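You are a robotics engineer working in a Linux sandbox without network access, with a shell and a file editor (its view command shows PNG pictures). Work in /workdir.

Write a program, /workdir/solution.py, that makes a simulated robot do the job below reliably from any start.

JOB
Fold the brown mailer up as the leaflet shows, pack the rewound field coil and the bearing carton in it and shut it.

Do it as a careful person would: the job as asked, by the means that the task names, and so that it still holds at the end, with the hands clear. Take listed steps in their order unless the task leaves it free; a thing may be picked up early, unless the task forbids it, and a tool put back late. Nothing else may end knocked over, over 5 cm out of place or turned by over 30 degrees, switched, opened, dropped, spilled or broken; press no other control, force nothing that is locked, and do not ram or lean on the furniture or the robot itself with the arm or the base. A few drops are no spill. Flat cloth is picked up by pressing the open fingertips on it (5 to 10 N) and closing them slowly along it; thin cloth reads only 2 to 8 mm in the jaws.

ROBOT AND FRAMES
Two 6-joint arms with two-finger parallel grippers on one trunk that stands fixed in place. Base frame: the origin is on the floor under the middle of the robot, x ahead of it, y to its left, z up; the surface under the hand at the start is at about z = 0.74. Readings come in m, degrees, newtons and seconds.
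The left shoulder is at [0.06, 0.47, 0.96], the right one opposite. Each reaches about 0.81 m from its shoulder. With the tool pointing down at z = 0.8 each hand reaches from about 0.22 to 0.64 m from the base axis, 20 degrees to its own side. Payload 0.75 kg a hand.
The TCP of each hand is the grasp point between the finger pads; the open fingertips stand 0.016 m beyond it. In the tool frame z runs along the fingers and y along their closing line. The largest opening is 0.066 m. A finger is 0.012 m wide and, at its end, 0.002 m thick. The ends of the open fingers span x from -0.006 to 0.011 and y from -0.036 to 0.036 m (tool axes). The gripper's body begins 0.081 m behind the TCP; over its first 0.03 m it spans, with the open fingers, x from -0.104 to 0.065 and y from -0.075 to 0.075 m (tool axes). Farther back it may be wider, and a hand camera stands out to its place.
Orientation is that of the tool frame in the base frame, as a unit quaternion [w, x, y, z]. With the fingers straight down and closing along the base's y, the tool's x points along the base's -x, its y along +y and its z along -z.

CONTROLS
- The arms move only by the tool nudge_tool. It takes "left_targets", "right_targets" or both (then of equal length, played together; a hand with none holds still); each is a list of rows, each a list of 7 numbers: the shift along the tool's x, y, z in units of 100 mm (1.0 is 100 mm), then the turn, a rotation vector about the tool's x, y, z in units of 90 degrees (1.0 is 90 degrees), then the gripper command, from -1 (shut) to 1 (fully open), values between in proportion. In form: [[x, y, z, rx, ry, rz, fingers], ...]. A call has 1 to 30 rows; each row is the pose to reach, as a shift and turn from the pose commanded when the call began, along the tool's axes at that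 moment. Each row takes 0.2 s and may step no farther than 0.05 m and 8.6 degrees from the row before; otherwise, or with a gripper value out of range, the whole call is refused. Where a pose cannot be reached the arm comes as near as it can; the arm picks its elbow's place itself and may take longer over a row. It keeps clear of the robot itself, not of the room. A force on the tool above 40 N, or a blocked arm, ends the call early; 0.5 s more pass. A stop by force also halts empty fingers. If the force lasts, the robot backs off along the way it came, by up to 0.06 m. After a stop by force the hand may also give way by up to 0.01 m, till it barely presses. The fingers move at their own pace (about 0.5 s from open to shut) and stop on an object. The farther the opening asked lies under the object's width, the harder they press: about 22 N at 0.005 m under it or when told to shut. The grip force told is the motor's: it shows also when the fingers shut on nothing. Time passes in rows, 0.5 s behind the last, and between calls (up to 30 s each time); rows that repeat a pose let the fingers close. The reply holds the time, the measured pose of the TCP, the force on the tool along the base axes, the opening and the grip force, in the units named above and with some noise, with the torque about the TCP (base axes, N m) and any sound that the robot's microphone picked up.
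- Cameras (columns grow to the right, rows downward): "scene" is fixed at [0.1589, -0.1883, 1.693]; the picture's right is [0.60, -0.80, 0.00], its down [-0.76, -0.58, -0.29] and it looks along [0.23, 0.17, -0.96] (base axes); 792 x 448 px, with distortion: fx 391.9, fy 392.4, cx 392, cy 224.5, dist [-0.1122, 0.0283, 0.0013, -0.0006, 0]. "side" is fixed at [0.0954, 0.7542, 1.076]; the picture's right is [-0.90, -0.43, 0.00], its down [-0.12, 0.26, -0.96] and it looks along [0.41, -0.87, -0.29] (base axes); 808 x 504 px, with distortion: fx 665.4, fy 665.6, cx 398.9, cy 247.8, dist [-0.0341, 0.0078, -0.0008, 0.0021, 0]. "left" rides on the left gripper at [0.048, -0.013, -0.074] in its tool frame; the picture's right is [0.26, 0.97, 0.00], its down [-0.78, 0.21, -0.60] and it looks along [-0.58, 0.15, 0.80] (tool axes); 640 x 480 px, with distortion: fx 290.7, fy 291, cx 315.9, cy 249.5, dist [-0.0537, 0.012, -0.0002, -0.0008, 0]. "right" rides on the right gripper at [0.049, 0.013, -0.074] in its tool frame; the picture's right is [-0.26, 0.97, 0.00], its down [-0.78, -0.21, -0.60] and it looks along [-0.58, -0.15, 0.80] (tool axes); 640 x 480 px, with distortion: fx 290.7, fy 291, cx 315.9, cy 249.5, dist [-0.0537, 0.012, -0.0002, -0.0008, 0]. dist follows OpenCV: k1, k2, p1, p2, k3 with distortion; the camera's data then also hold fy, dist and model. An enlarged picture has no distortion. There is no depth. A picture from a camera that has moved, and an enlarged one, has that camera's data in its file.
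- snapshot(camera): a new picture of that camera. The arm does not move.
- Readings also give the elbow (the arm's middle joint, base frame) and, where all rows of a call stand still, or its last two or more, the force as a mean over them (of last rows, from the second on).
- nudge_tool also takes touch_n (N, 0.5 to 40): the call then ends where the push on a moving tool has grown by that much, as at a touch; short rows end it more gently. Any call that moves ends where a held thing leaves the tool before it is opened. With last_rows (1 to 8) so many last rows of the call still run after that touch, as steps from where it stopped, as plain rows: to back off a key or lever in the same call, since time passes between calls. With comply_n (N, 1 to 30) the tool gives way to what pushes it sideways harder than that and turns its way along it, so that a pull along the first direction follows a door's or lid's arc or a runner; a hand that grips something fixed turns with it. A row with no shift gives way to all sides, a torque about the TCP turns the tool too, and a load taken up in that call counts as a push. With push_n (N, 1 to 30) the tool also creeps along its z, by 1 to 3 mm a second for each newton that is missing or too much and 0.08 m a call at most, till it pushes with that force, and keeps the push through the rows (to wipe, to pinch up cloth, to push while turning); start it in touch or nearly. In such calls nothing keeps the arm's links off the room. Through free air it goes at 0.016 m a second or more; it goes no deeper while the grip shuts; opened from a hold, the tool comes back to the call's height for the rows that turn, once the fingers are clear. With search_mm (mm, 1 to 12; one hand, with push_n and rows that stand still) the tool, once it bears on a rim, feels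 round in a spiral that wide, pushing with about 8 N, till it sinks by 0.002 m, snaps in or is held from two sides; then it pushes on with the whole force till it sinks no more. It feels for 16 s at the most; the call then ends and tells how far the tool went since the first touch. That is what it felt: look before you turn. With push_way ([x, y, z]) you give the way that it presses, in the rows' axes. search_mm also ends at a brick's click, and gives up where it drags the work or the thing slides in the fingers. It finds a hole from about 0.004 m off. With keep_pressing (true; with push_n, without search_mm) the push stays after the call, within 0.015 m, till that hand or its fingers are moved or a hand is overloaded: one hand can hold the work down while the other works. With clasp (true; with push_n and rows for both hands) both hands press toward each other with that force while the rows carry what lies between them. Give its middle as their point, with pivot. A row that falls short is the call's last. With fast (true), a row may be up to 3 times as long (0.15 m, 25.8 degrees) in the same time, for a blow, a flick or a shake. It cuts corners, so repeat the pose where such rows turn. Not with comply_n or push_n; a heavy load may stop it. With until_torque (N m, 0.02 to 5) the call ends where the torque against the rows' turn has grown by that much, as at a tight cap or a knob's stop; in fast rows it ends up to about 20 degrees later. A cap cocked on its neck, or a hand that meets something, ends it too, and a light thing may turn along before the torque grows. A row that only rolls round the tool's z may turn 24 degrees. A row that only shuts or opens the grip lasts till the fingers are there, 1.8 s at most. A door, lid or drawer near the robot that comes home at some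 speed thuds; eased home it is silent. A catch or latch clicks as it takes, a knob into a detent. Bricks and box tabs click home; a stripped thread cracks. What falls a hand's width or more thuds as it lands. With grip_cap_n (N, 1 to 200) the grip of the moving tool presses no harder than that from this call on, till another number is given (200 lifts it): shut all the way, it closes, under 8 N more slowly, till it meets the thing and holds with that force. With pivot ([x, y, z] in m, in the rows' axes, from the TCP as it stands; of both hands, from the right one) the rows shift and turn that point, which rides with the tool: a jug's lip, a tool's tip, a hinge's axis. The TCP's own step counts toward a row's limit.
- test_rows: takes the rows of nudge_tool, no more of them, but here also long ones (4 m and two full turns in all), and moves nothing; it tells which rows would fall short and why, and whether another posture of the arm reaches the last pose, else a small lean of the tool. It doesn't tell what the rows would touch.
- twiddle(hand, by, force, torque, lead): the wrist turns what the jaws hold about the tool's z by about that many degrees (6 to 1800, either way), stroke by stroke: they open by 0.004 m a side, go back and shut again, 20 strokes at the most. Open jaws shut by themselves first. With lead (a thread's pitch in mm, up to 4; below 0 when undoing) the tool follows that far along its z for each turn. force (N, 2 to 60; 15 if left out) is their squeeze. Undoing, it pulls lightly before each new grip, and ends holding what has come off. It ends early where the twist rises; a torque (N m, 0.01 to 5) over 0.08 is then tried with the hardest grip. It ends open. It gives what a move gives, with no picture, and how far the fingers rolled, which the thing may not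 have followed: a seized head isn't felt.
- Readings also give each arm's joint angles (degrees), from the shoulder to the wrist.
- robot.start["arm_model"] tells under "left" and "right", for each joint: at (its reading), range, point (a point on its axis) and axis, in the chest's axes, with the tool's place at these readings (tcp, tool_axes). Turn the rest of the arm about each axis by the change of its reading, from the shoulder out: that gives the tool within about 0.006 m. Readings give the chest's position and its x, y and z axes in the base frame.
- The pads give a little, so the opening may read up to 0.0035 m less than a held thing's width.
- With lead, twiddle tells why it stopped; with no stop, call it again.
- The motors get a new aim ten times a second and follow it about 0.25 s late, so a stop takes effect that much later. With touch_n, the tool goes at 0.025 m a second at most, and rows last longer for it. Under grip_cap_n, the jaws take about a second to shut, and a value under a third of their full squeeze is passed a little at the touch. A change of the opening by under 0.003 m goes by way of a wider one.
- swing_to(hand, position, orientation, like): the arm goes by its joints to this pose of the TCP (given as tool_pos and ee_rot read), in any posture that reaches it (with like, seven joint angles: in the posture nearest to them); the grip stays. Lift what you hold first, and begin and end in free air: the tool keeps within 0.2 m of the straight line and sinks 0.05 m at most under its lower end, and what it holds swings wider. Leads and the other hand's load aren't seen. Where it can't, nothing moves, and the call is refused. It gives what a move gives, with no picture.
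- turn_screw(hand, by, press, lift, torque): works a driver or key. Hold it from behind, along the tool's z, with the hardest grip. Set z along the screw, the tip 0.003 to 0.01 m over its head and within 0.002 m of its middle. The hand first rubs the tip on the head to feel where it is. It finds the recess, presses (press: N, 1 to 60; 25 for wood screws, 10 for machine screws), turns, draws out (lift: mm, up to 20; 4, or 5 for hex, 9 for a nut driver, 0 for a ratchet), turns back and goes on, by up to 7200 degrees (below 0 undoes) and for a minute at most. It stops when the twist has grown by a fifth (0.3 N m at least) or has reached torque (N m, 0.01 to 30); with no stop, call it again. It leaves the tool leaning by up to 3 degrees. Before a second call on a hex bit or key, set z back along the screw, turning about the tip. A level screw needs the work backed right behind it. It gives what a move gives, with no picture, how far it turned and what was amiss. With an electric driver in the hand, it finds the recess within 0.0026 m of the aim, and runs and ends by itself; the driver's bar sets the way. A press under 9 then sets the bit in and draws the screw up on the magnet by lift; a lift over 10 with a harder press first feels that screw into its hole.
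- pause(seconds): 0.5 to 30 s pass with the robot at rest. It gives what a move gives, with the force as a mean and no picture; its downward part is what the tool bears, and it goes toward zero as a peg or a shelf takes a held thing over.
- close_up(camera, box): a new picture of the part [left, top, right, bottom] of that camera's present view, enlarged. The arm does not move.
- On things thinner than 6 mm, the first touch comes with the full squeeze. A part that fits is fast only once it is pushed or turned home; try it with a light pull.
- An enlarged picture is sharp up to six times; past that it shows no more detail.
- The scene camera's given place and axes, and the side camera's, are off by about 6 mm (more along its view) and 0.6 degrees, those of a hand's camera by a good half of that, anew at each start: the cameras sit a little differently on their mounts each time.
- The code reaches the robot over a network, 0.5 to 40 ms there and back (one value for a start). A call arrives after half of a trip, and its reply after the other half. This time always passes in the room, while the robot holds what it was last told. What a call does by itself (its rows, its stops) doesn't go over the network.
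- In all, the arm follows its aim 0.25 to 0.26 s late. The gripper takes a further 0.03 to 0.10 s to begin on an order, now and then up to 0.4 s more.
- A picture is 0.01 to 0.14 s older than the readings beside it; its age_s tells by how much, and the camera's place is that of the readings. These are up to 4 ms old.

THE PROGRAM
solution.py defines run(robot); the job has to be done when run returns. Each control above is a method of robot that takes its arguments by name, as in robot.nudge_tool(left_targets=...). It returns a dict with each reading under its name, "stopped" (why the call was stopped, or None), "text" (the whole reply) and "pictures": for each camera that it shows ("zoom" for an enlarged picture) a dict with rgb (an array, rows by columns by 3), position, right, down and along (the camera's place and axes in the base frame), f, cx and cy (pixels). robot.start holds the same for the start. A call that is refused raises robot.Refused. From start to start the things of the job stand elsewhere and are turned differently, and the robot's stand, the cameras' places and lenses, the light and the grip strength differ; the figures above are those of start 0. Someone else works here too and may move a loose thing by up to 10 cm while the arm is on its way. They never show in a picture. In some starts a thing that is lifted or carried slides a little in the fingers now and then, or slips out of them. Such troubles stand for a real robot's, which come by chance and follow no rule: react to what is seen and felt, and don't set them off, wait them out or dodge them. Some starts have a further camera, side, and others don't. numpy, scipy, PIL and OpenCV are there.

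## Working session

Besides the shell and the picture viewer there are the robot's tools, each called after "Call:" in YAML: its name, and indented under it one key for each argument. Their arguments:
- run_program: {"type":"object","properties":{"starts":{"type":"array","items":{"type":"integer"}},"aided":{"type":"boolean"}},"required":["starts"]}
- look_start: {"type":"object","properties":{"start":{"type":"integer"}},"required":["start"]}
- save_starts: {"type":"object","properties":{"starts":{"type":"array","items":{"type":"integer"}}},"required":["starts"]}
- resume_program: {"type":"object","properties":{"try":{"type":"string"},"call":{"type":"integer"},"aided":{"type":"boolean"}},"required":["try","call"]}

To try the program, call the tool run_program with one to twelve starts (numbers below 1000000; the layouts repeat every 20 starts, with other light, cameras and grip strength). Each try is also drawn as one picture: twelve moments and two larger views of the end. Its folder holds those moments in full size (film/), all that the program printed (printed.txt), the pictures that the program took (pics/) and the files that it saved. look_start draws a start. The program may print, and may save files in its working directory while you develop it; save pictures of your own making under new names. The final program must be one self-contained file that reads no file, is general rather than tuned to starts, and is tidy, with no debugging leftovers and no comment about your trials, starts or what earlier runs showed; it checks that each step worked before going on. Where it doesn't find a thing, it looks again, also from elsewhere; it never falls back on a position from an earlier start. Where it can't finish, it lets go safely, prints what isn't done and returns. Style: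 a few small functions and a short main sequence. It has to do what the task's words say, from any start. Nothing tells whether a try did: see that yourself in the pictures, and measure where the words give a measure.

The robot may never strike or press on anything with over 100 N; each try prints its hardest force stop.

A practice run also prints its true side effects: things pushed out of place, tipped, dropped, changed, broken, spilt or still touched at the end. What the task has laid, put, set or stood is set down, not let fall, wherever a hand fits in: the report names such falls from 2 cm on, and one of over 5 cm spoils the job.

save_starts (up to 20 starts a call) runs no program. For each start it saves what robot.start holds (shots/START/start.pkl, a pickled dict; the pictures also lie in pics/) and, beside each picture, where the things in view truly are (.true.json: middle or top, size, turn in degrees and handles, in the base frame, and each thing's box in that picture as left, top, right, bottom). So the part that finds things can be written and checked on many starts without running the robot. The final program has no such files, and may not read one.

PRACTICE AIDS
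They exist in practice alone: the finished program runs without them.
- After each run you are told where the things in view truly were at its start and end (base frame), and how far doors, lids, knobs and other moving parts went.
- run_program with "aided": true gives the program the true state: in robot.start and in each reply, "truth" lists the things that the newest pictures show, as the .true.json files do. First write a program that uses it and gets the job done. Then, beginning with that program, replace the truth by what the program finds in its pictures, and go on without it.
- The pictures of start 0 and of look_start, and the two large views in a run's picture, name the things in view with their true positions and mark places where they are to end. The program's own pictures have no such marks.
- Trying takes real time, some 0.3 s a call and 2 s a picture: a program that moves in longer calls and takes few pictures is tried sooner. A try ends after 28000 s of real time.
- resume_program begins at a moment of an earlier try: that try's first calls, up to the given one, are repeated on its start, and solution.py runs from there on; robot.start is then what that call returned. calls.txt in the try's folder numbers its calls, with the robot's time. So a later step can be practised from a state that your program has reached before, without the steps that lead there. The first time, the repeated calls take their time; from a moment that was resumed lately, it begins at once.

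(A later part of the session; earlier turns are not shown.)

```bash
cd /workdir; cat src/d_ops.py
```

```text
# ---------------------------------------------------------------- moves

FRICTION = .45


def home(arm):
    """Beside the mailer, with the hand's camera looking at it."""
    return Pose(np.array([350, 20 + 250 * arm.side, 900.]), about(Z, 90 * arm.side) @ np.diag([1, -1, -1]), OPEN)


def lookout(arm):
    """High on the robot's side of the mailer, from where the camera sees into it and up to its tuck."""
    return Pose(np.array([250, 42 + 140 * arm.side, 1020.]), about(Z, 125 * arm.side) @ about(Y, 20) @ np.diag([1, -1, -1]), OPEN)


def shifted(pose, arm, shift):
    """A pose moved by a shift that is given for the left side."""
    return pose._replace(place=pose.place + np.multiply(shift, [1, arm.side, 1]))


def retire(rig, *arms):
    rig.swing({arm: home(arm) for arm in arms})
    rig.trail.clear()


def views_from(rig, shift):
    """Pictures from two places with each hand."""
    views = []
    for place in home, lookout:
        if views or any(shift):
            rig.swing({arm: shifted(place(arm), arm, shift) for arm in rig.arms})
        views += [snapshot(rig, arm) for arm in rig.arms]
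    retire(rig, *rig.arms)
    return views


def look(rig, box):
    """See how the mailer lies and is folded, and where the things are; failing that, look farther afield from elsewhere."""
    for shift in (0, 0, 0), (50, 30, 40), (-30, 50, 60):
        with suppress(Trouble):
            views = views_from(rig, shift)
            if fitted(views, box, [(0, 0)] + [(80, 0), (-80, 0), (0, 90), (0, -90)] * any(shift)):
                box.expected = {}
                for thing in box.things if box.folds["lid"] < 20 else ():
                    located(views, thing)
                return
    raise Trouble("the mailer is not to be seen")


def seek(rig, thing):
    """Look for a thing from more places."""
    for shift in (-90, 130, 80), (130, 130, 80), (130, 0, 120), (-90, -40, 120):
        rig.swing({arm: shifted(home(arm), arm, shift) for arm in rig.arms})
        if located([snapshot(rig, arm) for arm in rig.arms], thing):
            break
    retire(rig, *rig.arms)
    if thing.place is None:
        raise Trouble(f"the {thing.name} is not to be seen")


def spot(rig, thing, arm):
    if not located([snapshot(rig, arm)], thing):
        raise Trouble(f"the {thing.name} has gone")


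def approach(rig, box, arm, pose, flipped=False):
    """Swing a hand toward the mailer; if the other hand is idle, it then makes sure that the mailer has stayed put."""
    rig.swing({arm: pose}, [arm] * flipped)
    other = rig.arms[arm is rig.left]
    idle = not any(other in paths for paths in rig.trail)
    if idle and snapshot(rig, other).match(box) < .75 * box.matches[other.name]:
        raise Trouble("the mailer has moved")


def back_off(rig, arm, *shifts, grip=None):
    """Stop pressing and go through shifts given for the left side."""
    p, R, g, _ = arm.aim()
    rig.move(arm, *[Pose(p + np.multiply(shift, [1, arm.side, 1]), R, g if grip is None else grip)
                    for shift in ((0, 0, 0), *shifts)], grip_cap_n=200)


def withdraw(rig):
    """Take the hands back along the way that they came, without pressing."""
    for paths in [paths for paths in rig.trail[::-1] if all(paths.values())]:
        with suppress(Trouble):
            rig.play({arm: [(q, grip, np.zeros(6)) for q, grip in rows[::-1]] for arm, rows in paths.items()}, grip_cap_n=200)
    for _ in range(3):
        with suppress(Trouble):
            return retire(rig, *rig.arms)


def moment(length, angle, rest=0):
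    """The moment (N mm) with which a crease resists at an angle."""
    return .92 * length * np.clip((angle - rest) / (13 + .75 * max(rest, 0)), 0, 1)


def hold(rig, box, arm, place, roll, lean, pitch=0, force=(0, 0, -14), above=90, grip=0, yaw=0):
    """Press the card on the table with the closed fingertips."""
    def at(height, force=(0, 0, 0)):
        return box.pose(arm, (*place, CARD + 5 * sin(lean) + height), roll, lean, pitch, grip, force=force, yaw=yaw)
    approach(rig, box, arm, at(above))
    rig.move(arm, at(7), free=True)
    rig.move(arm, at(2), at(0, (0, 0, -6)), rest=True)
    rig.press(arm, at(0, force).load)


def station(box, heading):
    """Where the mailer is worked on. While it is flat, it has room to be farther from the robot only if it lies aslant."""
    x = 349 if box.folds["back"] > 70 else np.interp(heading, [-40, -22, -8, -2], [358, 330, 330, 335])
    return np.array([x, np.interp(heading, [-40, -22], [58, 42]), TABLE])


def course(box, heading):
    """Put the mailer, step by step, at the places on its way to the station."""
    start, off = box.heading, box.origin - station(box, box.heading)
    for t in np.linspace(0, 1, 2 + int(np.linalg.norm(off) / 10 + abs(heading - start) / 3))[1:]:
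        box.heading = start + (heading - start) * t
        box.origin = station(box, box.heading) + off * (1 - t)
        yield


def drag(rig, box, heading):
    """Slide the blank over the table under the fingertips of both hands."""
    turned = 15 if np.linalg.norm(box.origin - station(box, box.heading)) > 70 else 30
    heading = np.clip(heading, box.heading - turned, box.heading + turned)
    middle = (box.heading + heading) / 2
    spots = {arm: (np.clip(340 - box.origin[0] + 130 * arm.side * sin(middle), -26, 26), 130) for arm in rig.arms}

    def at(arm, height, press=0):
        place = (*spots[arm], CARD + 1 + height)
        pitch = np.interp(box.pose(arm, place, 0).place[0], [260, 460], [-12, 15])
        return box.pose(arm, place, 180, 15, pitch, force=-press * Z, yaw=-arm.side * box.heading)
    rig.swing({arm: at(arm, 60) for arm in rig.arms})
    rig.play({arm: arm.line([at(arm, 8)], 30) for arm in rig.arms}, free=True)
    rig.play({arm: arm.line([at(arm, 0, 6)], 4) for arm in rig.arms}, rest=True)
    poses = {arm: [at(arm, 0, 6)] for arm in rig.arms}
    for _ in course(box, heading):
        for arm, path in poses.items():
            pose = at(arm, 0, 6)
            pull = FRICTION * 6 * unit((pose.place - path[-1].place) * [1, 1, 0])
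            path.append(pose._replace(load=pose.load + np.r_[pull, np.cross(pose.axes @ TIP, pull)]))
    rig.play({arm: arm.line(path, 30) for arm, path in poses.items()})
    rig.play({arm: arm.line([at(arm, 0), at(arm, 3), at(arm, 60)], 30) for arm in rig.arms})
    retire(rig, *rig.arms)


def start_front(rig, box):
    """Tip up the flat front wall: one finger stands on its crease, the other bears on its notch.

    The outer finger closes while it hovers just over the table, and is then seated on the table
    to get hold of the whole edge.
    """
    arm = rig.left

    def at(tilt, press=0, height=0, grip=0):
        width = grip or arm.opening
        pose = box.pose(arm, (width / 2 - 81, 0, CARD + height), 90, 0, -tilt, width, 1, -press * Z)
        couple = moment(180, tilt + 3) if tilt > 0 else -press * 30
        return pose._replace(grip=grip, load=pose.load + np.r_[0, 0, 0, about(Z, box.heading) @ Y * couple * (press > 0)])
    box.expect(front=13)
    approach(rig, box, arm, at(-2.1, 0, 50, OPEN))
    rig.reach(arm, at(-2.1, 0, 25, OPEN), at(-2.1, 0, 6, OPEN), step=12, within=1.4)
    rig.move(arm, at(-2.1, 10, 3, OPEN), at(-2.1, 10, 0, OPEN), rest=True)
    rig.jaws(arm, 0, grip_cap_n=4)
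    tilt = 3
    with suppress(Trouble):  # the wall may be up far enough even so
        rig.move(arm, at(-3.6, 20), rest=True)
        rig.move(arm, at(0, 20), at(tilt, 19), grip_cap_n=12)
        held = arm.opening
        while tilt < 29 and 45 < arm.opening < held + 2.5:
            tilt += 13
            rig.move(arm, *[at(angle, 15 - angle / 20) for angle in np.linspace(tilt - 13, tilt, 6)[1:]])
        rig.wait(8)
    rig.move(arm, at(tilt, 0, 1.5))
    rig.move(arm, *[at(tilt, 0, 2, min(arm.opening + 7, OPEN))] * 2, grip_cap_n=200)
    back_off(rig, arm, (0, 0, 8), (15, 0, 80))
    retire(rig, arm)


def fold_front(rig, box):
    """Push the front wall up and far over, so that it springs back to upright."""
    left, right, start = rig.left, rig.right, box.folds["front"]
    depth = min(63 * sin(start) - 3.5, 10)

    def at(angle, spring=0, away=(0, 0, 0)):
        along, out = np.array([-cos(angle), 0, sin(angle)]), np.array([-sin(angle), 0, -cos(angle)])
        tip = np.array([-56.5, 30, 1.5]) + 63 * along + 1.5 * out - depth * (Z if angle < 90 else along)
        slope = np.interp(angle, [10, 45, 90, 150], [25, 15, -20, -65])
        force = np.array([cos(slope), 0, sin(slope)]) * spring / np.interp(angle, [90, 100], [63, 63 - depth]) / sin(angle + slope)
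        return box.pose(left, tip + away, 90, np.interp(angle, [30, 100], [10, 22]), 3, OPEN, -1, force)
    for arm in rig.arms:
        box.expect(arm, front=87, front_ear=-11)
    hold(rig, box, right, (32, 25), 270, 30, force=(-1, 0, -14), yaw=box.heading)
    rig.swing({left: at(start, 0, (-7, 20, 60))})
    rig.reach(left, at(start, 0, (-7, 0, 15)), at(start, 0, (-7, 0, 0)), step=15, within=1.5)
    for part in np.array_split(np.linspace(start, 147, 28), 7):
        rig.move(left, *[at(a, moment(180, a + 3, start)) for a in part])
    rig.wait(12)
    rig.move(left, *[at(a, moment(180, a, 88)) for a in np.linspace(140, 80, 8)], at(80, 0, (-6, 20, 40)))
    back_off(rig, right, (0, 30, 90))
    retire(rig, left, right)


def pinch_front(rig, box, arm, v, roll, lean, upright=86):
    """Take the front wall by its top, coming from the robot's side, and set it upright; returns the hand's pose."""
    def at(angle, *away):
        place, _ = box.spot(arm, (-106, v, 1.5), {"front": angle})
        return box.pose(arm, place + away, roll, lean, 90 - angle, 50)
    start = np.clip(box.folds["front"], 76, 100)
    approach(rig, box, arm, at(start, -30, 150 - v, 60))
    rig.reach(arm, at(start, -30, 0, 30), at(start, -6, 0, 22), at(start, 0, 0, 0), within=2.5)
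    rig.jaws(arm, 0)
    if arm.opening < 1.5:
        raise Trouble("the fingers missed the front wall")
    return at(upright, 0, 0, 0)._replace(grip=0)


def let_go(rig, arm):
    back_off(rig, arm)
    rig.jaws(arm, 40)
    back_off(rig, arm, (0, 0, 22), (-30, 0, 30), (-30, 130, 60))


def slide(rig, box, heading):
    """Take the mailer by its front wall, and bring it to the station."""
    arm = rig.left
    held = pinch_front(rig, box, arm, 18, 270, 12)
    start, turned, poses = box.origin, box.heading, []
    for _ in course(box, heading):
        R = about(Z, box.heading - turned)
        poses.append(Pose(box.origin + R @ (held.place - start) + Z, R @ held.axes, 0))
    rig.move(arm, *poses)
    let_go(rig, arm)
    retire(rig, arm)


def behind_lid(box, arm, angle, radius, lean, skew, grip, spring=0, away=(0, 0, 0)):
    """The hand lies across the lid's edge, with one fingertip on its outer face."""
    along, out = np.array([cos(angle), 0, sin(angle)]), np.array([sin(angle), 0, -cos(angle)])
    return box.pose(arm, [56.5, 70, 0] + radius * along + away, 180, lean, angle + 3, grip, 1, -out * spring / radius, skew)


def start_back(rig, box):
    """Get a finger under the lid, and push the back wall upright."""
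    left, right = rig.left, rig.right

    def at(angle, rest=None, away=(0, 0, 0)):
        lean, skew, grip = (np.interp(angle, [5, 25, 45, 65], row) for row in ([60, 78, 88, 92], [0, 5, 10, 10], [OPEN, OPEN, 46, 46]))
        return behind_lid(box, right, angle, 90, lean, skew, grip, 0 if rest is None else moment(180, angle, rest), away)
    box.expect(back=57)
    approach(rig, box, right, at(5, away=(0, 100, 80)), flipped=True)
    rig.move(right, at(5, away=(0, 80, 20)), free=True)
    held = pinch_front(rig, box, left, -50, 90, 12)
    rig.move(left, *[box.tipped(held, (51, 224, 0), (-232, 164, 0), a) for a in (6, 13)])
    rig.move(right, at(5, away=(0, 45, 8)), at(5), step=20)
    rig.move(left, *[box.tipped(held, (51, 224, 0), (-232, 164, 0), a) for a in (6, 2)])
    let_go(rig, left)
    hold(rig, box, left, (-18, -30), -40, 15, 10, above=95)
    rig.move(right, *[at(a, 0) for a in np.linspace(10, 102, 20)])
    rig.wait(5)
    rig.move(right, *[at(a, 55) for a in np.linspace(96, 50, 7)], at(50, away=(0, 100, 10)))
    back_off(rig, left, (0, 10, 20), (-10, 110, 100))
    retire(rig, left, right)


def fold_back(rig, box):
    """Push the back wall far over, holding the mailer by its left side, clear of the lid's way."""
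    left, right, start = rig.left, rig.right, box.folds["back"]

    def at(angle, rest=None, away=(0, 0, 0)):
        lean, skew = np.interp(angle, [55, 90, 148], [98, 104, 130]), np.interp(angle, [90, 135], [20, 0])
        spring = 0 if rest is None else moment(180, angle, rest) + np.interp(angle, [136, 150], [0, 300])
        return behind_lid(box, right, angle, np.interp(angle, [65, 130, 150], [86, 68, 64]), lean, skew, 46, spring, away)
    for arm in rig.arms:
        box.expect(arm, back=89, back_ear=-14)
    hold(rig, box, left, (0, 180), 270, 20, grip=OPEN)
    rig.swing({right: at(start - 12, away=(0, 110, 50))}, [right])
    rig.move(right, at(start - 12, away=(0, 80, 10)), at(start - 10), free=True)
    for part in np.array_split(np.linspace(start, 150, 20), 4):
        rig.move(right, *[at(a, start) for a in part])
    rig.wait(24)
    rig.move(right, *[at(a, 88) for a in np.linspace(144, 78, 10)], at(78, away=(0, 100, 15)))
    back_off(rig, left, (0, 0, 90))
    retire(rig, left, right)


def fold_ears(rig, box, arm, holder):
    """Sweep one side's ears far inward, so that they spring back in line with the floor's edge."""
    box.expect(arm, front_ear=89, back_ear=89, front=79, back=77)
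    hold(rig, box, holder, (-15, 25), 0, 15, 10, above=95)
    for wall, way, low, *hand in (("back", 1, 20, (90, 90, 97, 100), (48, 48, 52, 55), (-38, -22, 12, 22)),
                                  ("front", -1, 38, (90, 75, 50, 50), (43, 44, 45, 45), (0, 0, -3, -20))):
        start = box.fold(arm, wall + " ear")

        def at(angle, rest=None, away=(0, 0, 0)):
            height = np.interp(angle, [30, 75, 148], [low, 38, 27]) if rest != 88 else 17 + angle / 15
            place, inward = box.spot(arm, (way * (56.5 + height), 131, -3), {wall: 88, wall + " ear": angle})
            roll, lean, yaw = (np.interp(angle, [0, 35, 85, 135], row) for row in hand)
            return box.pose(arm, place + away, roll, lean, force=inward * (0 if rest is None else moment(50, angle, rest) / 41), yaw=yaw)
        if start < 78:
            rig.swing({arm: at(start - 22, away=(0, 45, 80))}, [arm])
            rig.move(arm, at(start - 22, away=(0, 40, 30)), at(start - 22, away=(0, 20, 5)), at(start - 18), free=True)
            for part in np.array_split(np.linspace(start, 148, 20), 3):
                rig.move(arm, *[at(a, start) for a in part])
            rig.wait(10)
            rig.move(arm, *[at(a, 88) for a in np.linspace(140, 72, 7)], at(72, away=(0, 55, 25)))
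    back_off(rig, holder, (0, 10, 20), (-10, 110, 100))
    retire(rig, arm, holder)


def square_back(rig, box, arm):
    """Push the lid from behind till the back wall's ears stand on the floor, out of the side wall's way."""
    def at(u, v=116, z=140):
        return box.pose(arm, (u, v, z), 90, 10, -5)
    behind = box.spot(arm, (196, 116, -22), {"lid": box.folds["lid"]})[0][0]
    rig.swing({arm: at(behind, 190, 170)})
    rig.move(arm, at(behind, 160), at(behind), free=True)
    rig.move(arm, at(50), at(68), step=4)
    rig.move(arm, at(85), at(85, 200, 170))


def on_inner_wall(box, arm, outer, bend, off=0):
    """A spot on the inner wall's outer face, and the force that holds the creases there."""
    place, inward = box.spot(arm, (-12, 208, -off), {"outer": outer, "top": bend, "inner": bend})
    return place, inward * moment(108, bend) / 47


def bear_down(rig, arm, held):
    rig.move(arm, held, rest=True)
    rig.press(arm, np.r_[-12 * Z, 0, 0, 0])


def start_side(rig, box, arm, holder):
    """Tip the mailer, get a finger under one side, and curl that side up."""
    def at(outer, push=1, away=(0, 0, 0)):
        place, force = on_inner_wall(box, arm, outer, np.interp(outer, [0, 45, 75, 90], [0, 12, 30, 42]))
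        place = place + np.interp(outer, [24, 40], [1, 0]) * np.array([0, -4, -8]) + away
        return box.pose(arm, place, 0, np.interp(outer, [30, 80], [55, 42]), 3, np.interp(outer, [45, 85], [OPEN, 45]), -1, push * force)
    box.expect(arm, outer=46, top=35, inner=7)
    held = pinch_front(rig, box, holder, 50, 270, 25)
    rig.swing({arm: at(24, 0, (0, 75, 50))}, [arm])
    rig.move(arm, at(24, 0, (0, 75, 5)), free=True)
    tilted = box.tipped(held, (51, -224 * arm.side, 0), (arm.side, .6, 0), 12.5)
    rig.move(holder, tilted)
    rig.move(arm, at(24, 0), step=20)
    bear_down(rig, holder, held)
    for part in np.array_split(np.linspace(26, 96, 18), 3):
        rig.move(arm, *[at(a) for a in part])
    rig.move(arm, *[at(a, 0) for a in np.linspace(84, 42, 7)], at(42, 0, (0, 45, 20)), at(42, 0, (0, 60, 70)))
    let_go(rig, holder)
    retire(rig, arm, holder)


def fold_side(rig, box, arm, holder):
    """Roll the inner wall over the ears, and squeeze it against the outer wall till its tabs are home.

    The inner finger starts by the crease and slides toward the edge, which draws the outer wall
    upright; the outer finger then backs that wall."""
    def at(v, z, lean, grip, force=(0, 0)):
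        return box.pose(arm, (-12, v, z), 0, lean, 8, grip, 1, (0, *force))

    def rolling(angle):
        radius = np.interp(angle, [0, 70], [24, 46])
        v, z = 85.5 - radius * cos(angle), 67 - radius * sin(angle)
        grip = 95 - v + np.interp(angle, [0, 15, 70, 90], [4, 2, 1, -2])
        return at(v, z, np.interp(angle, [0, 45], [8, 0]), grip, (0, -2 * cos(angle)))

    def astride(lean, grip, v=90):
        return box.pose(arm, (-12, v, 12), 0, lean, 8, grip)
    clicks = rig.clicks
    box.expect(arm, outer=46, top=40, inner=55)
    bear_down(rig, holder, pinch_front(rig, box, holder, 50, 270, 25, 90))
    square_back(rig, box, arm)
    rig.swing({arm: at(188, 140, 10, OPEN)})
    rig.move(arm, at(182, 70, 10, OPEN), free=True)
    rig.move(arm, at(140, 74, 14, OPEN, (-1, 0)), at(100, 78, 19, OPEN, (-1.5, 0)), at(60, 78, 19, OPEN, (-2, -1)),
             at(46, 76, 19, 56, (-2, -1)), at(57, 69, 14, 42, (-1, -2)), step=12)
    for part in np.array_split(np.linspace(5, 78, 10), 3):
        rig.move(arm, *map(rolling, part))
    rig.move(arm, astride(-5, 28, 83))
    for _ in range(3):
        rig.move(arm, astride(-3, 20, 85), astride(0, 10, 88), astride(4, 0), astride(6, 0))
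        rig.jaws(arm, 0)
        if arm.opening < 13:
            break
    for lean in 0, -5, -9, 0:
        rig.move(arm, astride(lean, 0))
    back_off(rig, arm, grip=30)
    rig.jaws(arm, 30)
    back_off(rig, arm, (0, 0, 80))
    rig.move(arm, at(88, 76, 0, 0), free=True)
    for z, press in (67, 5), (66, 12), (65, 17):
        rig.move(arm, at(88, z, 0, 0, (0, -press)))
    if rig.clicks > clicks:
        box.expect(arm, outer=90, top=90, inner=90)
    back_off(rig, arm, (0, 0, 40))
    let_go(rig, holder)
    retire(rig, arm, holder)
```

```bash
cd /workdir; cat src/e_close.py; cat src/y_dev.py src/z_steps.py; cat mk.py
```

```text
def grasp(arm, box, thing):
    """The pose that takes a thing across its width, with the hand clear of all else and its body over the table's middle."""
    others = np.vstack([carried(stacked(box), RIM_PANEL, RIM), *[other.corners() for other in box.things if other is not thing]])
    found = []
    for bearing in thing.yaw + np.arange(0, 360, 360 / thing.sides):
        R = about(Z, bearing) @ about(Y, -16) @ np.diag([1, -1, -1])
        pose = Pose(thing.place + 5 * Z - R @ TIP, R, OPEN)
        body = pose.place + np.array([(-104, 0, -130), (65, 0, -60), (0, 76, -80), (0, -76, -80)]) @ R.T
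        x, y, z = ((others - pose.place) @ R).T
        met = np.where(z < -55, (abs(x + 20) < 90) & (abs(y) < 82), (abs(x) < 18 - z / 4) & (abs(y) < 46 - z / 2.5))
        with suppress(Trouble):
            twist = abs(arm.joints(raised(pose, 40), np.eye(6)[4] * 999)[5])
            found.append((max(abs(body[:, 0] - 420).max(), 150) + 30 * met.sum() + 200 * (twist > rad(165)), bearing, pose))
    if not found:
        raise Trouble(f"the {thing.name} is out of reach")
    return min(found)[-1]


def raised(pose, height):
    return pose._replace(place=pose.place + height * Z)


def pick(rig, box, arm, thing):
    """Close in on a thing, looking at it on the way, and lift it."""
    rig.swing({arm: raised(grasp(arm, box, thing), 120)})
    spot(rig, thing, arm)
    there, before = grasp(arm, box, thing), thing.place
    rig.swing({arm: raised(there, 80)})
    rig.reach(arm, raised(there, 40), raised(there, 24), within=1.5)
    spot(rig, thing, arm)
    if np.linalg.norm(thing.place - before) > 7:
        raise Trouble(f"the {thing.name} has moved")
    there = there._replace(place=there.place + thing.place - before)
    rig.move(arm, raised(there, 22), there, step=12)
    rig.jaws(arm, 0)
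    rig.move(arm, raised(there, 90)._replace(grip=0), step=25)


def pack(rig, box, thing):
    """Carry a thing from the table to a free place in the mailer, and set it down there."""
    if thing.place is None:
        seek(rig, thing)
    if box.holds(thing):
        return
    arm = rig.right
    v = 28 if any(box.holds(other) and box.local(arm, other.place - box.origin)[1] < 0 for other in box.things) else -28

    def at(height, aside=0, grip=0):
        return box.pose(arm, (8, v + aside, CARD + 5 + 3 * (v < 0) + height), 0, 7 * (v < 0), 16, grip)
    pick(rig, box, arm, thing)
    approach(rig, box, arm, at(95, 190 - v))
    if arm.opening > 12:
        rig.reach(arm, at(85), within=2.5)
    if arm.opening > 12:
        rig.move(arm, at(10), at(-1), step=15)
        loose = min(arm.opening + 8, OPEN)
        rig.jaws(arm, loose)
        rig.move(arm, at(30, grip=loose), at(100, grip=loose), step=30)
    rig.move(arm, at(130, 150 - v, arm.grip))
    retire(rig, arm)


def hold_front(rig, box, arm):
    """Pin the mailer down by its front wall, with the hand's body clear of the tuck and the wing."""
    v, lean = (18, 12) if box.fold(arm, "wing") > 30 else (56, 25)
    bear_down(rig, arm, pinch_front(rig, box, arm, v, 270, lean))


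def crease_tuck(rig, box, arm, holder):
    """Take the tuck by its edge and bend it, only so far that it will still press on the front wall."""
    def at(tuck, grip=0, away=(0, 0, 0)):
        place, _ = box.spot(arm, (260, 66, 1.5), {"tuck": tuck})
        return box.pose(arm, place + away, 180, 90, box.folds["back"] + box.folds["lid"] + tuck, grip, skew=20)
    start = box.folds["tuck"]
    box.expect(tuck=56)
    hold_front(rig, box, holder)
    rig.swing({arm: at(start, 50, (0, 110, 0))}, [arm])
    rig.reach(arm, at(start, 50, (0, 40, 0)), at(start, 50), within=2.5)
    rig.jaws(arm, 0)
    rig.move(arm, *map(at, np.linspace(start, 118, 9)), *map(at, np.linspace(104, 60, 4)))
    rig.jaws(arm, 40)
    rig.move(arm, at(60, 40, (0, 110, 0)))
    let_go(rig, holder)
    retire(rig, arm, holder)


def fold_wing(rig, box, arm, holder):
    """Sweep a wing round with one finger and squeeze it on the lid, so that it springs back to square."""
    start = box.fold(arm, "wing")

    def at(wing, push=1, away=(0, 0, 0), slack=0):
        yielded, overlap = np.interp(wing - start, [0, 15, 45, 95], [0, 1, 1, 0]), np.interp(wing, [90, 115], [18, 14])
        folds = {"back": box.folds["back"] + 2 * yielded, "lid": box.folds["lid"] + 5 * yielded}
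        edge, inward = box.spot(arm, (181, 136, 0), folds | {"wing": wing})
        _, face = box.spot(arm, (181, 136, 0), folds | {"wing": max(wing, 45)})
        grip = min(80 * cos(wing / 2) + np.interp(wing, [90, 115], [14, 5]) + slack, OPEN)
        force = push * inward * moment(100, wing, start) / 40 * np.interp(wing, [45, 95, 115], [.6, 1, 0])
        return box.pose(arm, edge - overlap * np.cross(face, Z) - slack * X / 2 + away, 90, 75, sum(folds.values()) - 90, grip, -1,
                        force, yaw=np.interp(wing, [40, 105, 180], [20, -35, 0]))
    box.expect(arm, wing=97)
    hold_front(rig, box, holder)
    rig.swing({arm: at(start, 0, (20, 70, 20), 10)}, [arm])
    rig.move(arm, at(start, 0, (18, 30, 0), 10), at(start, 0, (12, 0, 0), 10), free=True)
    for part in np.array_split(np.linspace(start, 170, 20), 7):
        rig.move(arm, *map(at, part))
    rig.move(arm, *[at(170, 0, slack=-12)] * 2)
    if arm is rig.right:  # folded farther, this wing leaves room for a finger behind the tuck
        rig.wait(7)
    rig.move(arm, *[at(a, 0, slack=10) for a in np.linspace(160, 90, 7)], at(90, 0, (0, 110, 30), 10))
    let_go(rig, holder)
    retire(rig, arm, holder)


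def on_lid(box, arm, lid, press=2, away=(0, 0, 0)):
    place, inward = box.spot(arm, (178, 0, 0), {"back": 90, "lid": lid})
    return box.pose(arm, place + away, 90, 12, force=press * (inward - Z) / 2)


def lead_tuck(rig, box):
    """One hand takes the tuck by its edge and leads it in behind the front wall, while the other holds the lid down."""
    left, right, (back, lid0, tuck0) = rig.left, rig.right, (box.folds[part] for part in ("back", "lid", "tuck"))

    def on_tuck(lid, tuck, grip=0, aside=0, force=(0, 0, 0)):
        folds = {"back": min(back + abs(lid - lid0) / 2, 90), "lid": lid, "tuck": tuck}
        place, _ = box.spot(right, (269, 67 + aside, 1.5), folds)
        return box.pose(right, place, 180, 90, sum(folds.values()), grip, force=force, skew=-22)

    def both(*stages):
        rig.steer({right: [on_tuck(lid, tuck, force=np.array([1.8, 0, .8]) * (tuck - 65) / 50) for lid, tuck in stages],
                   left: [on_lid(box, left, lid + (tuck - 65) / 20, 1 + (tuck - 65) / 16) for lid, tuck in stages]}, step=20)
    approach(rig, box, right, on_tuck(lid0, tuck0, 36, 120), flipped=True)
    rig.reach(right, on_tuck(lid0, tuck0, 36, 45), on_tuck(lid0, tuck0, 36), within=2)
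    rig.jaws(right, 0)
    if right.opening < 1.5:
        raise Trouble("the fingers missed the tuck")
    rig.move(right, *[on_tuck(lid, tuck0, force=(-.5, 0, -2.5)) for lid in np.linspace(lid0, max(lid0, 25), 5)[1:]], step=8)
    rig.steer({right: [on_tuck(lid, 64, force=(0, 0, -1.5)) for lid in np.linspace(max(lid0, 25), 50, 4)[1:]]})
    box.origin[:2] += (right.actual().place - right.aim().place)[:2]
    rig.swing({left: on_lid(box, left, 50, 0, (10, 80, 70))})
    rig.reach(left, on_lid(box, left, 50, 0, (8, 0, 35)), on_lid(box, left, 50, 0, (4, 0, 7)), within=2)
    rig.move(left, on_lid(box, left, 50), step=4)
    both(*[(50, tuck) for tuck in (73, 80, 87, 94)])
    both((50, 100), (51, 106), (52, 112))
    both((56, 112), (60, 112), (63, 110))
    rig.move(right, on_tuck(63, 102))
    rig.jaws(right, 8)
    rig.steer({left: [on_lid(box, left, 66)]})
    rig.move(right, on_tuck(63, 102, 8, 30), raised(on_tuck(63, 102, 8, 120), 40))


def shut_lid(rig, box):
    """Lead the tuck in, unless it is in already, and press the lid home."""
    arm, start = rig.left, box.folds["lid"]
    for side in rig.arms:
        box.expect(side, back=90, lid=91, tuck=88, wing=92)
    if start < 64:
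        lead_tuck(rig, box)
    else:
        approach(rig, box, arm, on_lid(box, arm, start, 0, (10, 80, 70)))
        rig.reach(arm, on_lid(box, arm, start, 0, (4, 0, 20)), within=2)
    rig.steer({arm: [on_lid(box, arm, max(lid, start), 3) for lid in (75, 83)]}, step=4)
    rig.move(arm, on_lid(box, arm, 92, 8), step=4)
    rig.wait(15)
    back_off(rig, arm, (0, 0, 8))
    back_off(rig, arm, (0, 0, 80))
    retire(rig, *rig.arms)


import pickle, base64, zlib, traceback
LONG={'front':'front wall','back':'back wall','lid':'lid','tuck':'tuck flap','wing':'lid wing','outer':'outer wall','top':'wall top','inner':'inner wall'}
def longname(n):
    if n=='floor': return 'brown mailer'
    w=n.split(' ',1); return 'brown mailer '+(LONG[n] if len(w)==1 else w[0]+' '+LONG.get(w[1],w[1]))
SHORT={n:''.join(w[0] for w in n.split()) if ' ' in n else n[0].upper() for n in PANELS}
class Spy:
    def __init__(s,robot,n=0): s.r=robot; s.n=n; s.start=robot.start; s.Refused=robot.Refused; s.truth={}; s.now={}; s.log=[]; s.note(robot.start); s.rig=None; s.box=None; s.batch,s.calls,s.qs={},{},{}
    def note(s,r):
        s.t=r.get('t',s.__dict__.get('t',0))
        if r.get('truth'): s.now={t['name']:t for t in r['truth']}; s.truth.update(s.now); s.__dict__.setdefault('when',{}).update(dict.fromkeys(s.now,s.n))
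    def __getattr__(s,k):
        def call(**kw):
            r=getattr(s.r,k)(**kw); s.n+=1; s.note(r)
            s.log.append((s.n,k,kw,{a:b for a,b in r.items() if a!='pictures'}))
            if r.get('heard') and 'side' not in s.step: print('SOUND',s.n,s.step,r['heard'][:30])
            if r.get('stopped') or any('reach' in a for a in r): print('STOP',s.n,s.step,str(r.get('stopped'))[11:32],str(r.get('stopped'))[70:80],[r[a][:50] for a in r if 'reach' in a])
            if k in('nudge_tool','pause'):
                out=''
                for arm in (s.rig.left,s.rig.right):
                    if arm.name+'_targets' in kw:
                        arm.read(r); p,R=arm.actual()[:2]; M=about(Z,s.box.heading); tip=M.T@(p+R@TIP-s.box.origin); e=M.T@(p-arm.aim()[0])
                        out+=f" {arm.name[0].upper()}{len(kw[arm.name+'_targets'])} tip({tip[0]:.0f},{tip[1]:.0f},{tip[2]:.1f}) e({e[0]:.1f},{e[1]:.1f},{e[2]:.1f}) op{arm.opening:.1f}"
                say(f"{s.n} t{s.t:.0f}{out} | {s.diff()}"+(' !'+str(r['stopped']) if r.get('stopped') else '')+(' '+r['heard'] if r.get('heard') else ''))
            return r
        return call
    def items(s):
        d={SHORT[n]:round(s.now[longname(n)]['now']) for n in PANELS if n!='floor' and longname(n) in s.now}
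        m=s.now.get('brown mailer')
        if m: d['at']=f"({m['centre'][0]*1000:.0f},{m['centre'][1]*1000:.0f},{m['centre'][2]*1000-741:.0f},h{(m['yaw']+270)%360-180:.0f},t{m['tilt']:.0f})"
        return d
    def state(s): return ' '.join(f'{k}={v}' for k,v in s.items().items() if v!=0)
    def diff(s):
        d=s.items(); old=s.__dict__.setdefault('old',{}); out=' '.join(f'{k}={v}' for k,v in d.items() if old.get(k,0)!=v); old.update(d); return out
LINES=[]
def say(t):
    LINES.append(t)
    if VERBOSE: print(t)
def real(rig): return not hasattr(type(rig.robot.r),'shot')
def gauge(spy,p): return about(Z,spy.gauge[2])@p+np.r_[spy.gauge[:2],0]
def true_box(spy,seen,old):
    box=Mailer(old.origin,old.heading); box.folds=dict(old.folds)
    for n in PANELS:
        if n!='floor' and longname(n) in seen: box.folds[n]=float(spy.truth[longname(n)]['now'])
    m=spy.truth['brown mailer']; free=[n for n in ('front','back','left outer','right outer') if longname(n) not in seen and any(PANELS[c][0]==n and longname(c) in seen for c in PANELS)]
    x0=np.r_[np.array(m['centre'][:2])*1000,(m['yaw']+270)%360-180,[box.folds[n] for n in free]]
    mid={n:np.r_[(np.min(P[3],0)+np.max(P[3],0))/2,1.5] for n,P in PANELS.items()}
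    def res(x):
        box.origin,box.heading=np.r_[x[:2],740],x[2]; box.folds.update(zip(free,x[3:])); F=box.frames()
        return np.concatenate([(F[n][0]@mid[n]+F[n][1]-1000*np.array(seen[longname(n)]['centre']))*(1 if n.split()[-1] in('floor','front','back','outer','top','inner') else .4) for n in PANELS if longname(n) in seen]+[(x-x0)*([.3,.3,1]+[.01]*len(free))])
    res(least_squares(res,x0,loss='soft_l1').x)
    for n in free: box.folds[n]=(box.folds[n]+180)%360-180
    box.origin,box.heading=gauge(spy,box.origin),box.heading+spy.gauge[2]
    return box
def record(rig,box,kind,before,expected):
    spy=rig.robot; seen=dict(spy.batch if real(rig) else spy.now); calls=dict(spy.calls); qs=dict(spy.qs); spy.batch,spy.calls,spy.qs={},{},{}
    guess=Mailer(box.origin,box.heading); guess.folds=dict(box.folds) if real(rig) else box.folds|expected; true=true_box(spy,seen,guess) if kind=='look' and 'brown mailer' in spy.truth else box
    things={t.name:(gauge(spy,np.array(spy.truth[t.name]['centre'])*1000),spy.truth[t.name]['yaw']+spy.gauge[2],spy.when[t.name]) for t in box.things if t.name in spy.truth}
    spy.looks.append(dict(kind=kind,step=spy.step,calls=calls,arms=qs,before=before,true=(true.origin,true.heading,dict(true.folds)),seen=list(seen),expected=expected,things=things,got=box.state))
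    return true,things
real_look,real_spot,real_snapshot,real_approach,real_attempt=look,spot,snapshot,approach,attempt
def snapshot(rig,arm):
    v=real_snapshot(rig,arm); spy=rig.robot; key=arm.name+' 2'*(arm.name in spy.calls); spy.batch.update(spy.now); spy.calls[key]=spy.n; spy.qs[key]=(arm.errors.copy(),arm.q.copy()); return v
def approach(rig,box,arm,pose,flipped=False):
    if real(rig): real_approach(rig,box,arm,pose,flipped)
    else: rig.swing({arm:pose},[arm]*flipped)
def attempt(rig,box,move,*a):
    def told(*b):
        try: move(*b)
        except Trouble as e: say(f'## {move.__name__}: {str(e)[:80]}'); print('##',rig.robot.n,move.__name__,str(e)[:50]); raise
    rig.robot.tried=getattr(rig.robot,'__dict__').get('tried',[])+[move]
    if not real(rig) and rig.robot.tried.count(move)>2*OPT.get('tries',6): raise Trouble('enough')
    real_attempt(rig,box,told,*a)
def place_things(box,things):
    for t in box.things:
        if t.name in things: t.place,t.yaw=np.r_[things[t.name][0][:2],740],things[t.name][1]
def look(rig,box):
    spy=rig.robot; spy.batch,spy.calls,spy.qs={},{},{}; before,expected=(box.origin.copy(),box.heading,dict(box.folds)),dict(box.expected)
    try:
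        if real(rig): real_look(rig,box)
    finally: true,things=record(rig,box,'look',before,expected)
    if not real(rig): box.state,box.expected=true.state,{}; place_things(box,things)
    e=box.state-true.state; N=['x','y','h']+[SHORT[n] for n in NAMES[1:]]
    say(f"-- look {spy.n} {spy.step} ({box.origin[0]:.0f},{box.origin[1]:.0f},{box.heading:.0f}) "+' '.join(f'{SHORT[n]}={v:.0f}' for n,v in box.folds.items() if abs(v)>3)+f" m{np.round(list(box.matches.values()),2)} ERR "+' '.join(f'{n}{v:+.0f}' for i,(n,v) in enumerate(zip(N,e)) if abs(v)>(2 if i<3 else 6))+' '+' '.join(f"{t.name[-4:]}{None if t.place is None else np.int32(t.place[:2])}" for t in box.things))
def spot(rig,thing,arm):
    spy=rig.robot; box=spy.box; spy.batch,spy.calls,spy.qs={},{},{}
    try:
        if real(rig): real_spot(rig,thing,arm)
    finally: _,things=record(rig,box,'spot',(box.origin.copy(),box.heading,dict(box.folds)),{})
    if not real(rig): place_things(box,things)
    say(f"-- spot {thing.place[:2].round()} {thing.yaw:.0f} true {things.get(thing.name)}")
def dump(rig,box,name):
    spy=rig.robot; b=dict(box.__dict__); b['things']=[dict(place=t.place,yaw=t.yaw) for t in box.things]
    return pickle.dumps(dict(n=spy.n,box=b,left=rig.left.__dict__,right=rig.right.__dict__,truth=spy.truth,now=spy.now,gauge=spy.gauge))
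def revive(robot,blob):
    spy=Spy(robot); rig=Rig(spy); box=Mailer((340,40,740),0); spy.rig,spy.box,spy.gauge,spy.looks,spy.step=rig,box,np.zeros(3),[],''
    box.things=contents()
    if blob:
        st=pickle.loads(blob); spy.n=st['n']; spy.truth=st['truth']; spy.now=st['now']; spy.gauge=st['gauge']; rig.left.__dict__.update(st['left']); rig.right.__dict__.update(st['right'])
        for t,d in zip(box.things,st['box'].pop('things')): t.__dict__.update(d)
        box.__dict__.update(st['box'])
    return rig,box
VERBOSE=1; OPT={}

def warm(rig,box):
    if real(rig):
        ok=calibrate(rig,box); spy=rig.robot
        if spy.truth: true=true_box(spy,dict(spy.now),box); spy.gauge[2]=box.heading-true.heading; spy.gauge[:2]=(box.origin-about(Z,spy.gauge[2])@true.origin)[:2]
        print('cal',ok)
    elif OPT.get('survey'):
        for *place,roll,lean,pitch in SURVEY: rig.swing({arm:Mailer((0,20,TABLE),0).pose(arm,place,roll,lean,pitch,OPEN) for arm in rig.arms},rig.arms if lean>35 else ())
    else:
        retire(rig,*rig.arms)
        for d in ([60,-60,-50],[-30,-30,30],[0,0,0]): rig.swing({a:home(a)._replace(place=home(a).place+np.multiply(d,[1,a.side,1])) for a in rig.arms})
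    retire(rig,*rig.arms); look(rig,box)
NAMES_='warm front back earsL earsR sideL sideR coil carton crease wingL wingR lid'.split()
def nth(k):
    def go(rig,box):
        rig.robot.step=NAMES_[k]
        if k==0: warm(rig,box)
        else: see_to(rig,box,*steps(rig,box)[k-1])
    return go
STEPS=[(n,nth(k)) for k,n in enumerate(NAMES_)]
"""python3 mk.py first last [try]: dev build; with try, embed that try's checkpoint before `first`"""
import sys,glob,pickle,base64,zlib,os
src=''.join(open(f).read() for f in sorted(glob.glob('/workdir/src/*.py')))
G={}; exec(src,G); names=[n for n,_ in G['STEPS']]; a,b=names.index(sys.argv[1]),names.index(sys.argv[2]); blob=None
if len(sys.argv)>3:
    d=glob.glob(f'/workdir/runs/{sys.argv[3]}*')[0]; blob=open(f'{d}/ck_{(sys.argv+[names[a-1]])[4]}.pkl','rb').read(); print('resume',os.path.basename(d),'call',pickle.loads(blob)['n'])
src+=f'''
BLOB={base64.b64encode(zlib.compress(blob)) if blob else None!r}
def run(robot):
    rig,box=revive(robot,BLOB and zlib.decompress(base64.b64decode(BLOB))); rig.robot.diff()
    global VERBOSE; VERBOSE={int(os.environ.get('V',0))}; done=None
    try:
        for n,f in STEPS[{a}:{b+1}]:
            f(rig,box); say(f'== {{n}} {{rig.robot.n}}'); done=n; open(f'ck_{{n}}.pkl','wb').write(dump(rig,box,n))
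    except Trouble as e: print('FAIL',e)
    except Exception: print(traceback.format_exc(limit=-3))
    print('last done:',done,'moves:',' '.join(l['step'] for l in rig.robot.looks if l['kind']=='look'))
    pickle.dump(rig.robot.log,open('log.pkl','wb')); pickle.dump(rig.robot.looks,open('looks.pkl','wb')); open('lines.txt','w').write('\\n'.join(LINES))
'''
open('/workdir/solution.py','w').write(src)
```

```bash
cd /workdir; ls runs | tail -9; d=$(ls -d runs/054*377004); grep -n "== coil" $d/lines.txt; awk '/== coil/,/== carton/' $d/lines.txt | cut -c1-200 | head -90
```

```text
053_start46
054_start104729
054_start250013
054_start377004
054_start481216
054_start590322
054_start663405
054_start718628
054_start935519
354:== coil 429
== coil 429
430 t893 R8 tip(223,-262,126.1) e(0.8,-0.7,1.1) op65.7 | 
-- spot [ 576. -222.] 24 true (array([ 577.81520185, -219.78207633,  748.        ]), np.float64(27.20039607363102), 431)
432 t894 R2 tip(224,-261,84.9) e(0.7,0.1,-0.1) op65.7 | 
433 t895 R3 tip(223,-260,28.6) e(-0.0,0.7,-0.4) op65.7 | 
-- spot [ 576. -222.] 27 true (array([ 577.81520185, -219.78207633,  748.        ]), np.float64(27.20039607363102), 434)
435 t896 R3 tip(223,-261,5.5) e(-0.5,0.1,0.5) op65.7 | 
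436 t898 R2 tip(224,-260,5.5) e(0.9,0.5,0.5) op49.5 | 
437 t898 R2 tip(224,-260,5.5) e(1.0,0.5,0.5) op49.5 | 
438 t900 R4 tip(222,-262,87.8) e(-0.9,-1.0,-7.3) op49.5 | 
439 t902 R10 tip(7,-191,100.6) e(-0.9,-1.0,-2.3) op49.5 | L=0 rw=1 at=(336,45,0,h-15,t0)
## pack: the mailer has moved
441 t905 R10 tip(207,-246,97.7) e(0.7,-2.4,-0.5) op49.5 | L=-2 rw=-1 at=(356,47,0,h0,t0)
442 t906 R4 tip(223,-262,28.1) e(-0.2,-0.9,0.6) op49.5 | 
443 t908 R4 tip(224,-262,5.6) e(0.5,-0.8,0.6) op65.7 | 
444 t909 R3 tip(223,-262,22.9) e(-0.1,-1.1,-4.0) op65.7 | 
445 t910 R3 tip(223,-262,41.2) e(0.1,-1.3,-3.8) op65.7 | 
446 t911 R2 tip(224,-262,82.0) e(0.7,-0.8,-3.0) op65.7 | 
447 t913 R8 tip(42,-262,146.9) e(0.9,0.5,-0.5) op65.7 | 
448 t914 L3 tip(-9,229,144.5) e(2.0,-0.2,0.1) op65.9 R3 tip(-2,-275,145.0) e(1.5,0.4,0.6) op65.7 | 
451 t916 L7 tip(-108,136,264.1) e(-0.2,1.1,-0.4) op65.9 R7 tip(-103,-140,265.4) e(0.2,-0.2,0.9) op65.7 | 
454 t918 L8 tip(-11,229,144.0) e(-0.4,-0.8,-0.4) op65.9 R8 tip(-3,-275,143.6) e(0.5,0.7,-0.8) op65.7 | 
-- look 454 carton (357,47,-0) F=89 B=91 L=-3 lfe=90 lbe=90 lo=90 lt=83 li=92 rfe=90 rbe=90 ro=90 rt=84 ri=92 m[0.83 0.82] ERR ri-6 coil[365  74] rton[ 576 -222]
455 t924 R8 tip(221,-270,124.4) e(0.7,-1.8,-0.6) op65.7 | 
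-- spot [ 576. -222.] 118 true (array([ 576.8222031 , -221.78556166,  748.        ]), np.float64(27.20039607363102), 456)
457 t926 R2 tip(220,-270,84.7) e(-0.2,-1.4,-0.3) op65.7 | 
458 t927 R3 tip(221,-268,29.8) e(0.6,0.3,0.8) op65.7 | 
-- spot [ 576. -222.] 27 true (array([ 576.8222031 , -221.78556166,  748.        ]), np.float64(27.20039607363102), 459)
460 t928 R3 tip(221,-268,6.1) e(1.5,0.9,1.2) op65.7 | 
461 t930 R2 tip(222,-268,6.1) e(2.0,1.1,1.1) op48.6 | 
462 t931 R2 tip(222,-268,6.1) e(1.9,1.0,1.1) op48.6 | 
463 t932 R4 tip(219,-269,90.9) e(-0.6,-0.4,-4.1) op48.6 | 
464 t935 R10 tip(7,-189,102.0) e(-1.3,0.7,-1.0) op48.6 | rw=1 at=(348,48,0,h-5,t0)
## pack: the mailer has moved
466 t937 R10 tip(203,-253,97.3) e(0.1,-1.3,-0.6) op48.6 | L=-1 rw=-1 at=(356,47,0,h0,t0)
467 t939 R4 tip(219,-269,28.8) e(-1.0,-0.0,1.3) op48.6 | 
468 t940 R4 tip(220,-268,6.9) e(0.0,0.5,1.9) op65.8 | 
469 t941 R3 tip(218,-268,23.8) e(-1.1,0.6,-3.2) op65.8 | 
470 t942 R3 tip(219,-269,41.7) e(-0.7,0.1,-3.3) op65.8 | 
471 t943 R2 tip(220,-269,82.2) e(-0.2,0.0,-2.8) op65.8 | 
472 t945 R8 tip(37,-267,148.4) e(-1.4,-0.6,0.8) op65.8 | 
473 t946 L3 tip(-8,227,144.2) e(-0.5,0.8,-0.2) op65.9 R3 tip(-7,-279,145.1) e(-1.4,0.3,0.7) op65.8 | 
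476 t948 L7 tip(-106,133,265.3) e(-1.0,0.1,0.8) op65.9 R7 tip(-105,-142,265.9) e(-0.9,0.5,1.4) op65.8 | 
479 t951 L8 tip(-8,226,144.1) e(-0.5,-0.1,-0.3) op65.9 R8 tip(-7,-279,145.2) e(-1.2,0.4,0.8) op65.8 | 
-- look 479 carton (357,47,1) F=89 B=92 L=-4 lfe=90 lbe=90 lo=90 lt=83 li=92 rfe=90 rbe=90 ro=90 rt=84 ri=92 m[0.84 0.83] ERR ri-6 coil[365  72] rton[ 574 -224]
480 t960 L26 tip(-87,150,111.0) e(0.2,-0.4,0.0) op50.1 | 
482 t962 L7 tip(-57,19,50.6) e(1.0,0.9,-0.4) op50.1 | 
483 t964 L2 tip(-56,17,50.4) e(1.5,-0.6,-0.6) op2.4 | at=(358,46,0,h0,t0)
484 t964 L2 tip(-56,17,50.5) e(1.4,-0.6,-0.5) op2.4 | 
485 t965 L2 tip(-57,19,50.5) e(3.2,1.5,-1.4) op2.4 | at=(350,45,1,h1,t1)
486 t966 L1 tip(-57,19,50.4) e(2.7,1.3,-1.4) op2.4 | at=(350,44,1,h1,t1)
487 t968 L2 tip(-58,20,50.2) e(2.1,1.8,-1.7) op40.4 | at=(350,45,0,h1,t0)
488 t970 L7 tip(-88,147,112.3) e(1.6,-1.2,0.4) op40.4 | 
489 t976 L26 tip(1,230,144.3) e(0.2,-0.7,-0.1) op65.8 | 
492 t978 L8 tip(-98,138,263.7) e(-0.5,0.4,-0.8) op65.8 R8 tip(-96,-138,265.1) e(1.1,-0.5,0.6) op65.8 | 
495 t980 L8 tip(1,229,145.1) e(0.4,-1.6,0.7) op65.8 R8 tip(1,-275,145.2) e(-0.3,-0.4,0.8) op65.8 | 
-- look 495 carton (350,45,1) F=89 B=92 L=-4 lfe=90 lbe=90 lo=90 lt=83 li=92 rfe=90 rbe=90 ro=90 rt=85 ri=92 m[0.81 0.81] ERR ri-6 coil[360  70] rton[ 574 -224]
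496 t986 R8 tip(220,-273,123.7) e(-0.4,-1.5,-1.2) op65.8 | 
-- spot [ 574. -224.] 28 true (array([ 574.8257129 , -222.79255067,  748.        ]), np.float64(28.20039607363102), 497)
498 t987 R2 tip(221,-273,85.7) e(0.4,-1.5,0.7) op65.8 | 
499 t988 R3 tip(220,-271,28.5) e(0.2,0.0,-0.5) op65.8 | 
-- spot [ 574. -224.] 27 true (array([ 574.8257129 , -222.79255067,  748.        ]), np.float64(28.20039607363102), 500)
501 t990 R3 tip(217,-271,2.7) e(-2.5,-0.4,-2.2) op65.7 | 
502 t991 R2 tip(218,-271,2.6) e(-2.0,-0.1,-2.3) op49.3 | 
503 t992 R2 tip(218,-271,2.6) e(-2.0,-0.1,-2.3) op49.3 | 
504 t993 R4 tip(218,-272,89.9) e(-1.3,-0.6,-5.1) op49.3 | 
505 t996 R10 tip(7,-189,101.6) e(-0.6,0.5,-1.4) op49.3 | 
507 t998 R6 tip(6,-27,92.3) e(-2.4,0.6,-0.7) op49.3 | 
508 t998 R2 tip(6,-27,92.4) e(-1.9,0.8,-0.6) op49.3 | 
509 t1000 R6 tip(8,-28,9.7) e(0.1,-0.1,2.7) op49.3 | 
510 t1002 R2 tip(8,-28,9.7) e(0.3,-0.2,2.7) op56.8 | at=(349,44,0,h1,t0)
511 t1004 R5 tip(9,-29,106.0) e(0.6,-1.3,-2.0) op56.8 | 
512 t1005 R4 tip(9,-151,139.3) e(1.5,-0.5,1.3) op56.8 | 
513 t1008 R14 tip(-3,-276,145.4) e(0.3,0.8,1.0) op65.8 | 
516 t1010 L7 tip(-97,137,264.5) e(-0.5,0.7,0.0) op65.8 R7 tip(-99,-140,265.4) e(0.9,-0.8,1.0) op65.8 | 
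519 t1013 L8 tip(3,228,143.3) e(0.4,0.1,-1.1) op65.8 R8 tip(-5,-279,143.4) e(-1.2,-1.5,-1.0) op65.8 | 
-- look 519 carton (350,44,1) F=89 B=92 L=-4 lfe=90 lbe=90 lo=90 lt=83 li=92 rfe=90 rbe=90 ro=90 rt=84 ri=92 m[0.83 0.82] ERR ri-6 coil[362  78] rton[360  14]
== carton 519
```

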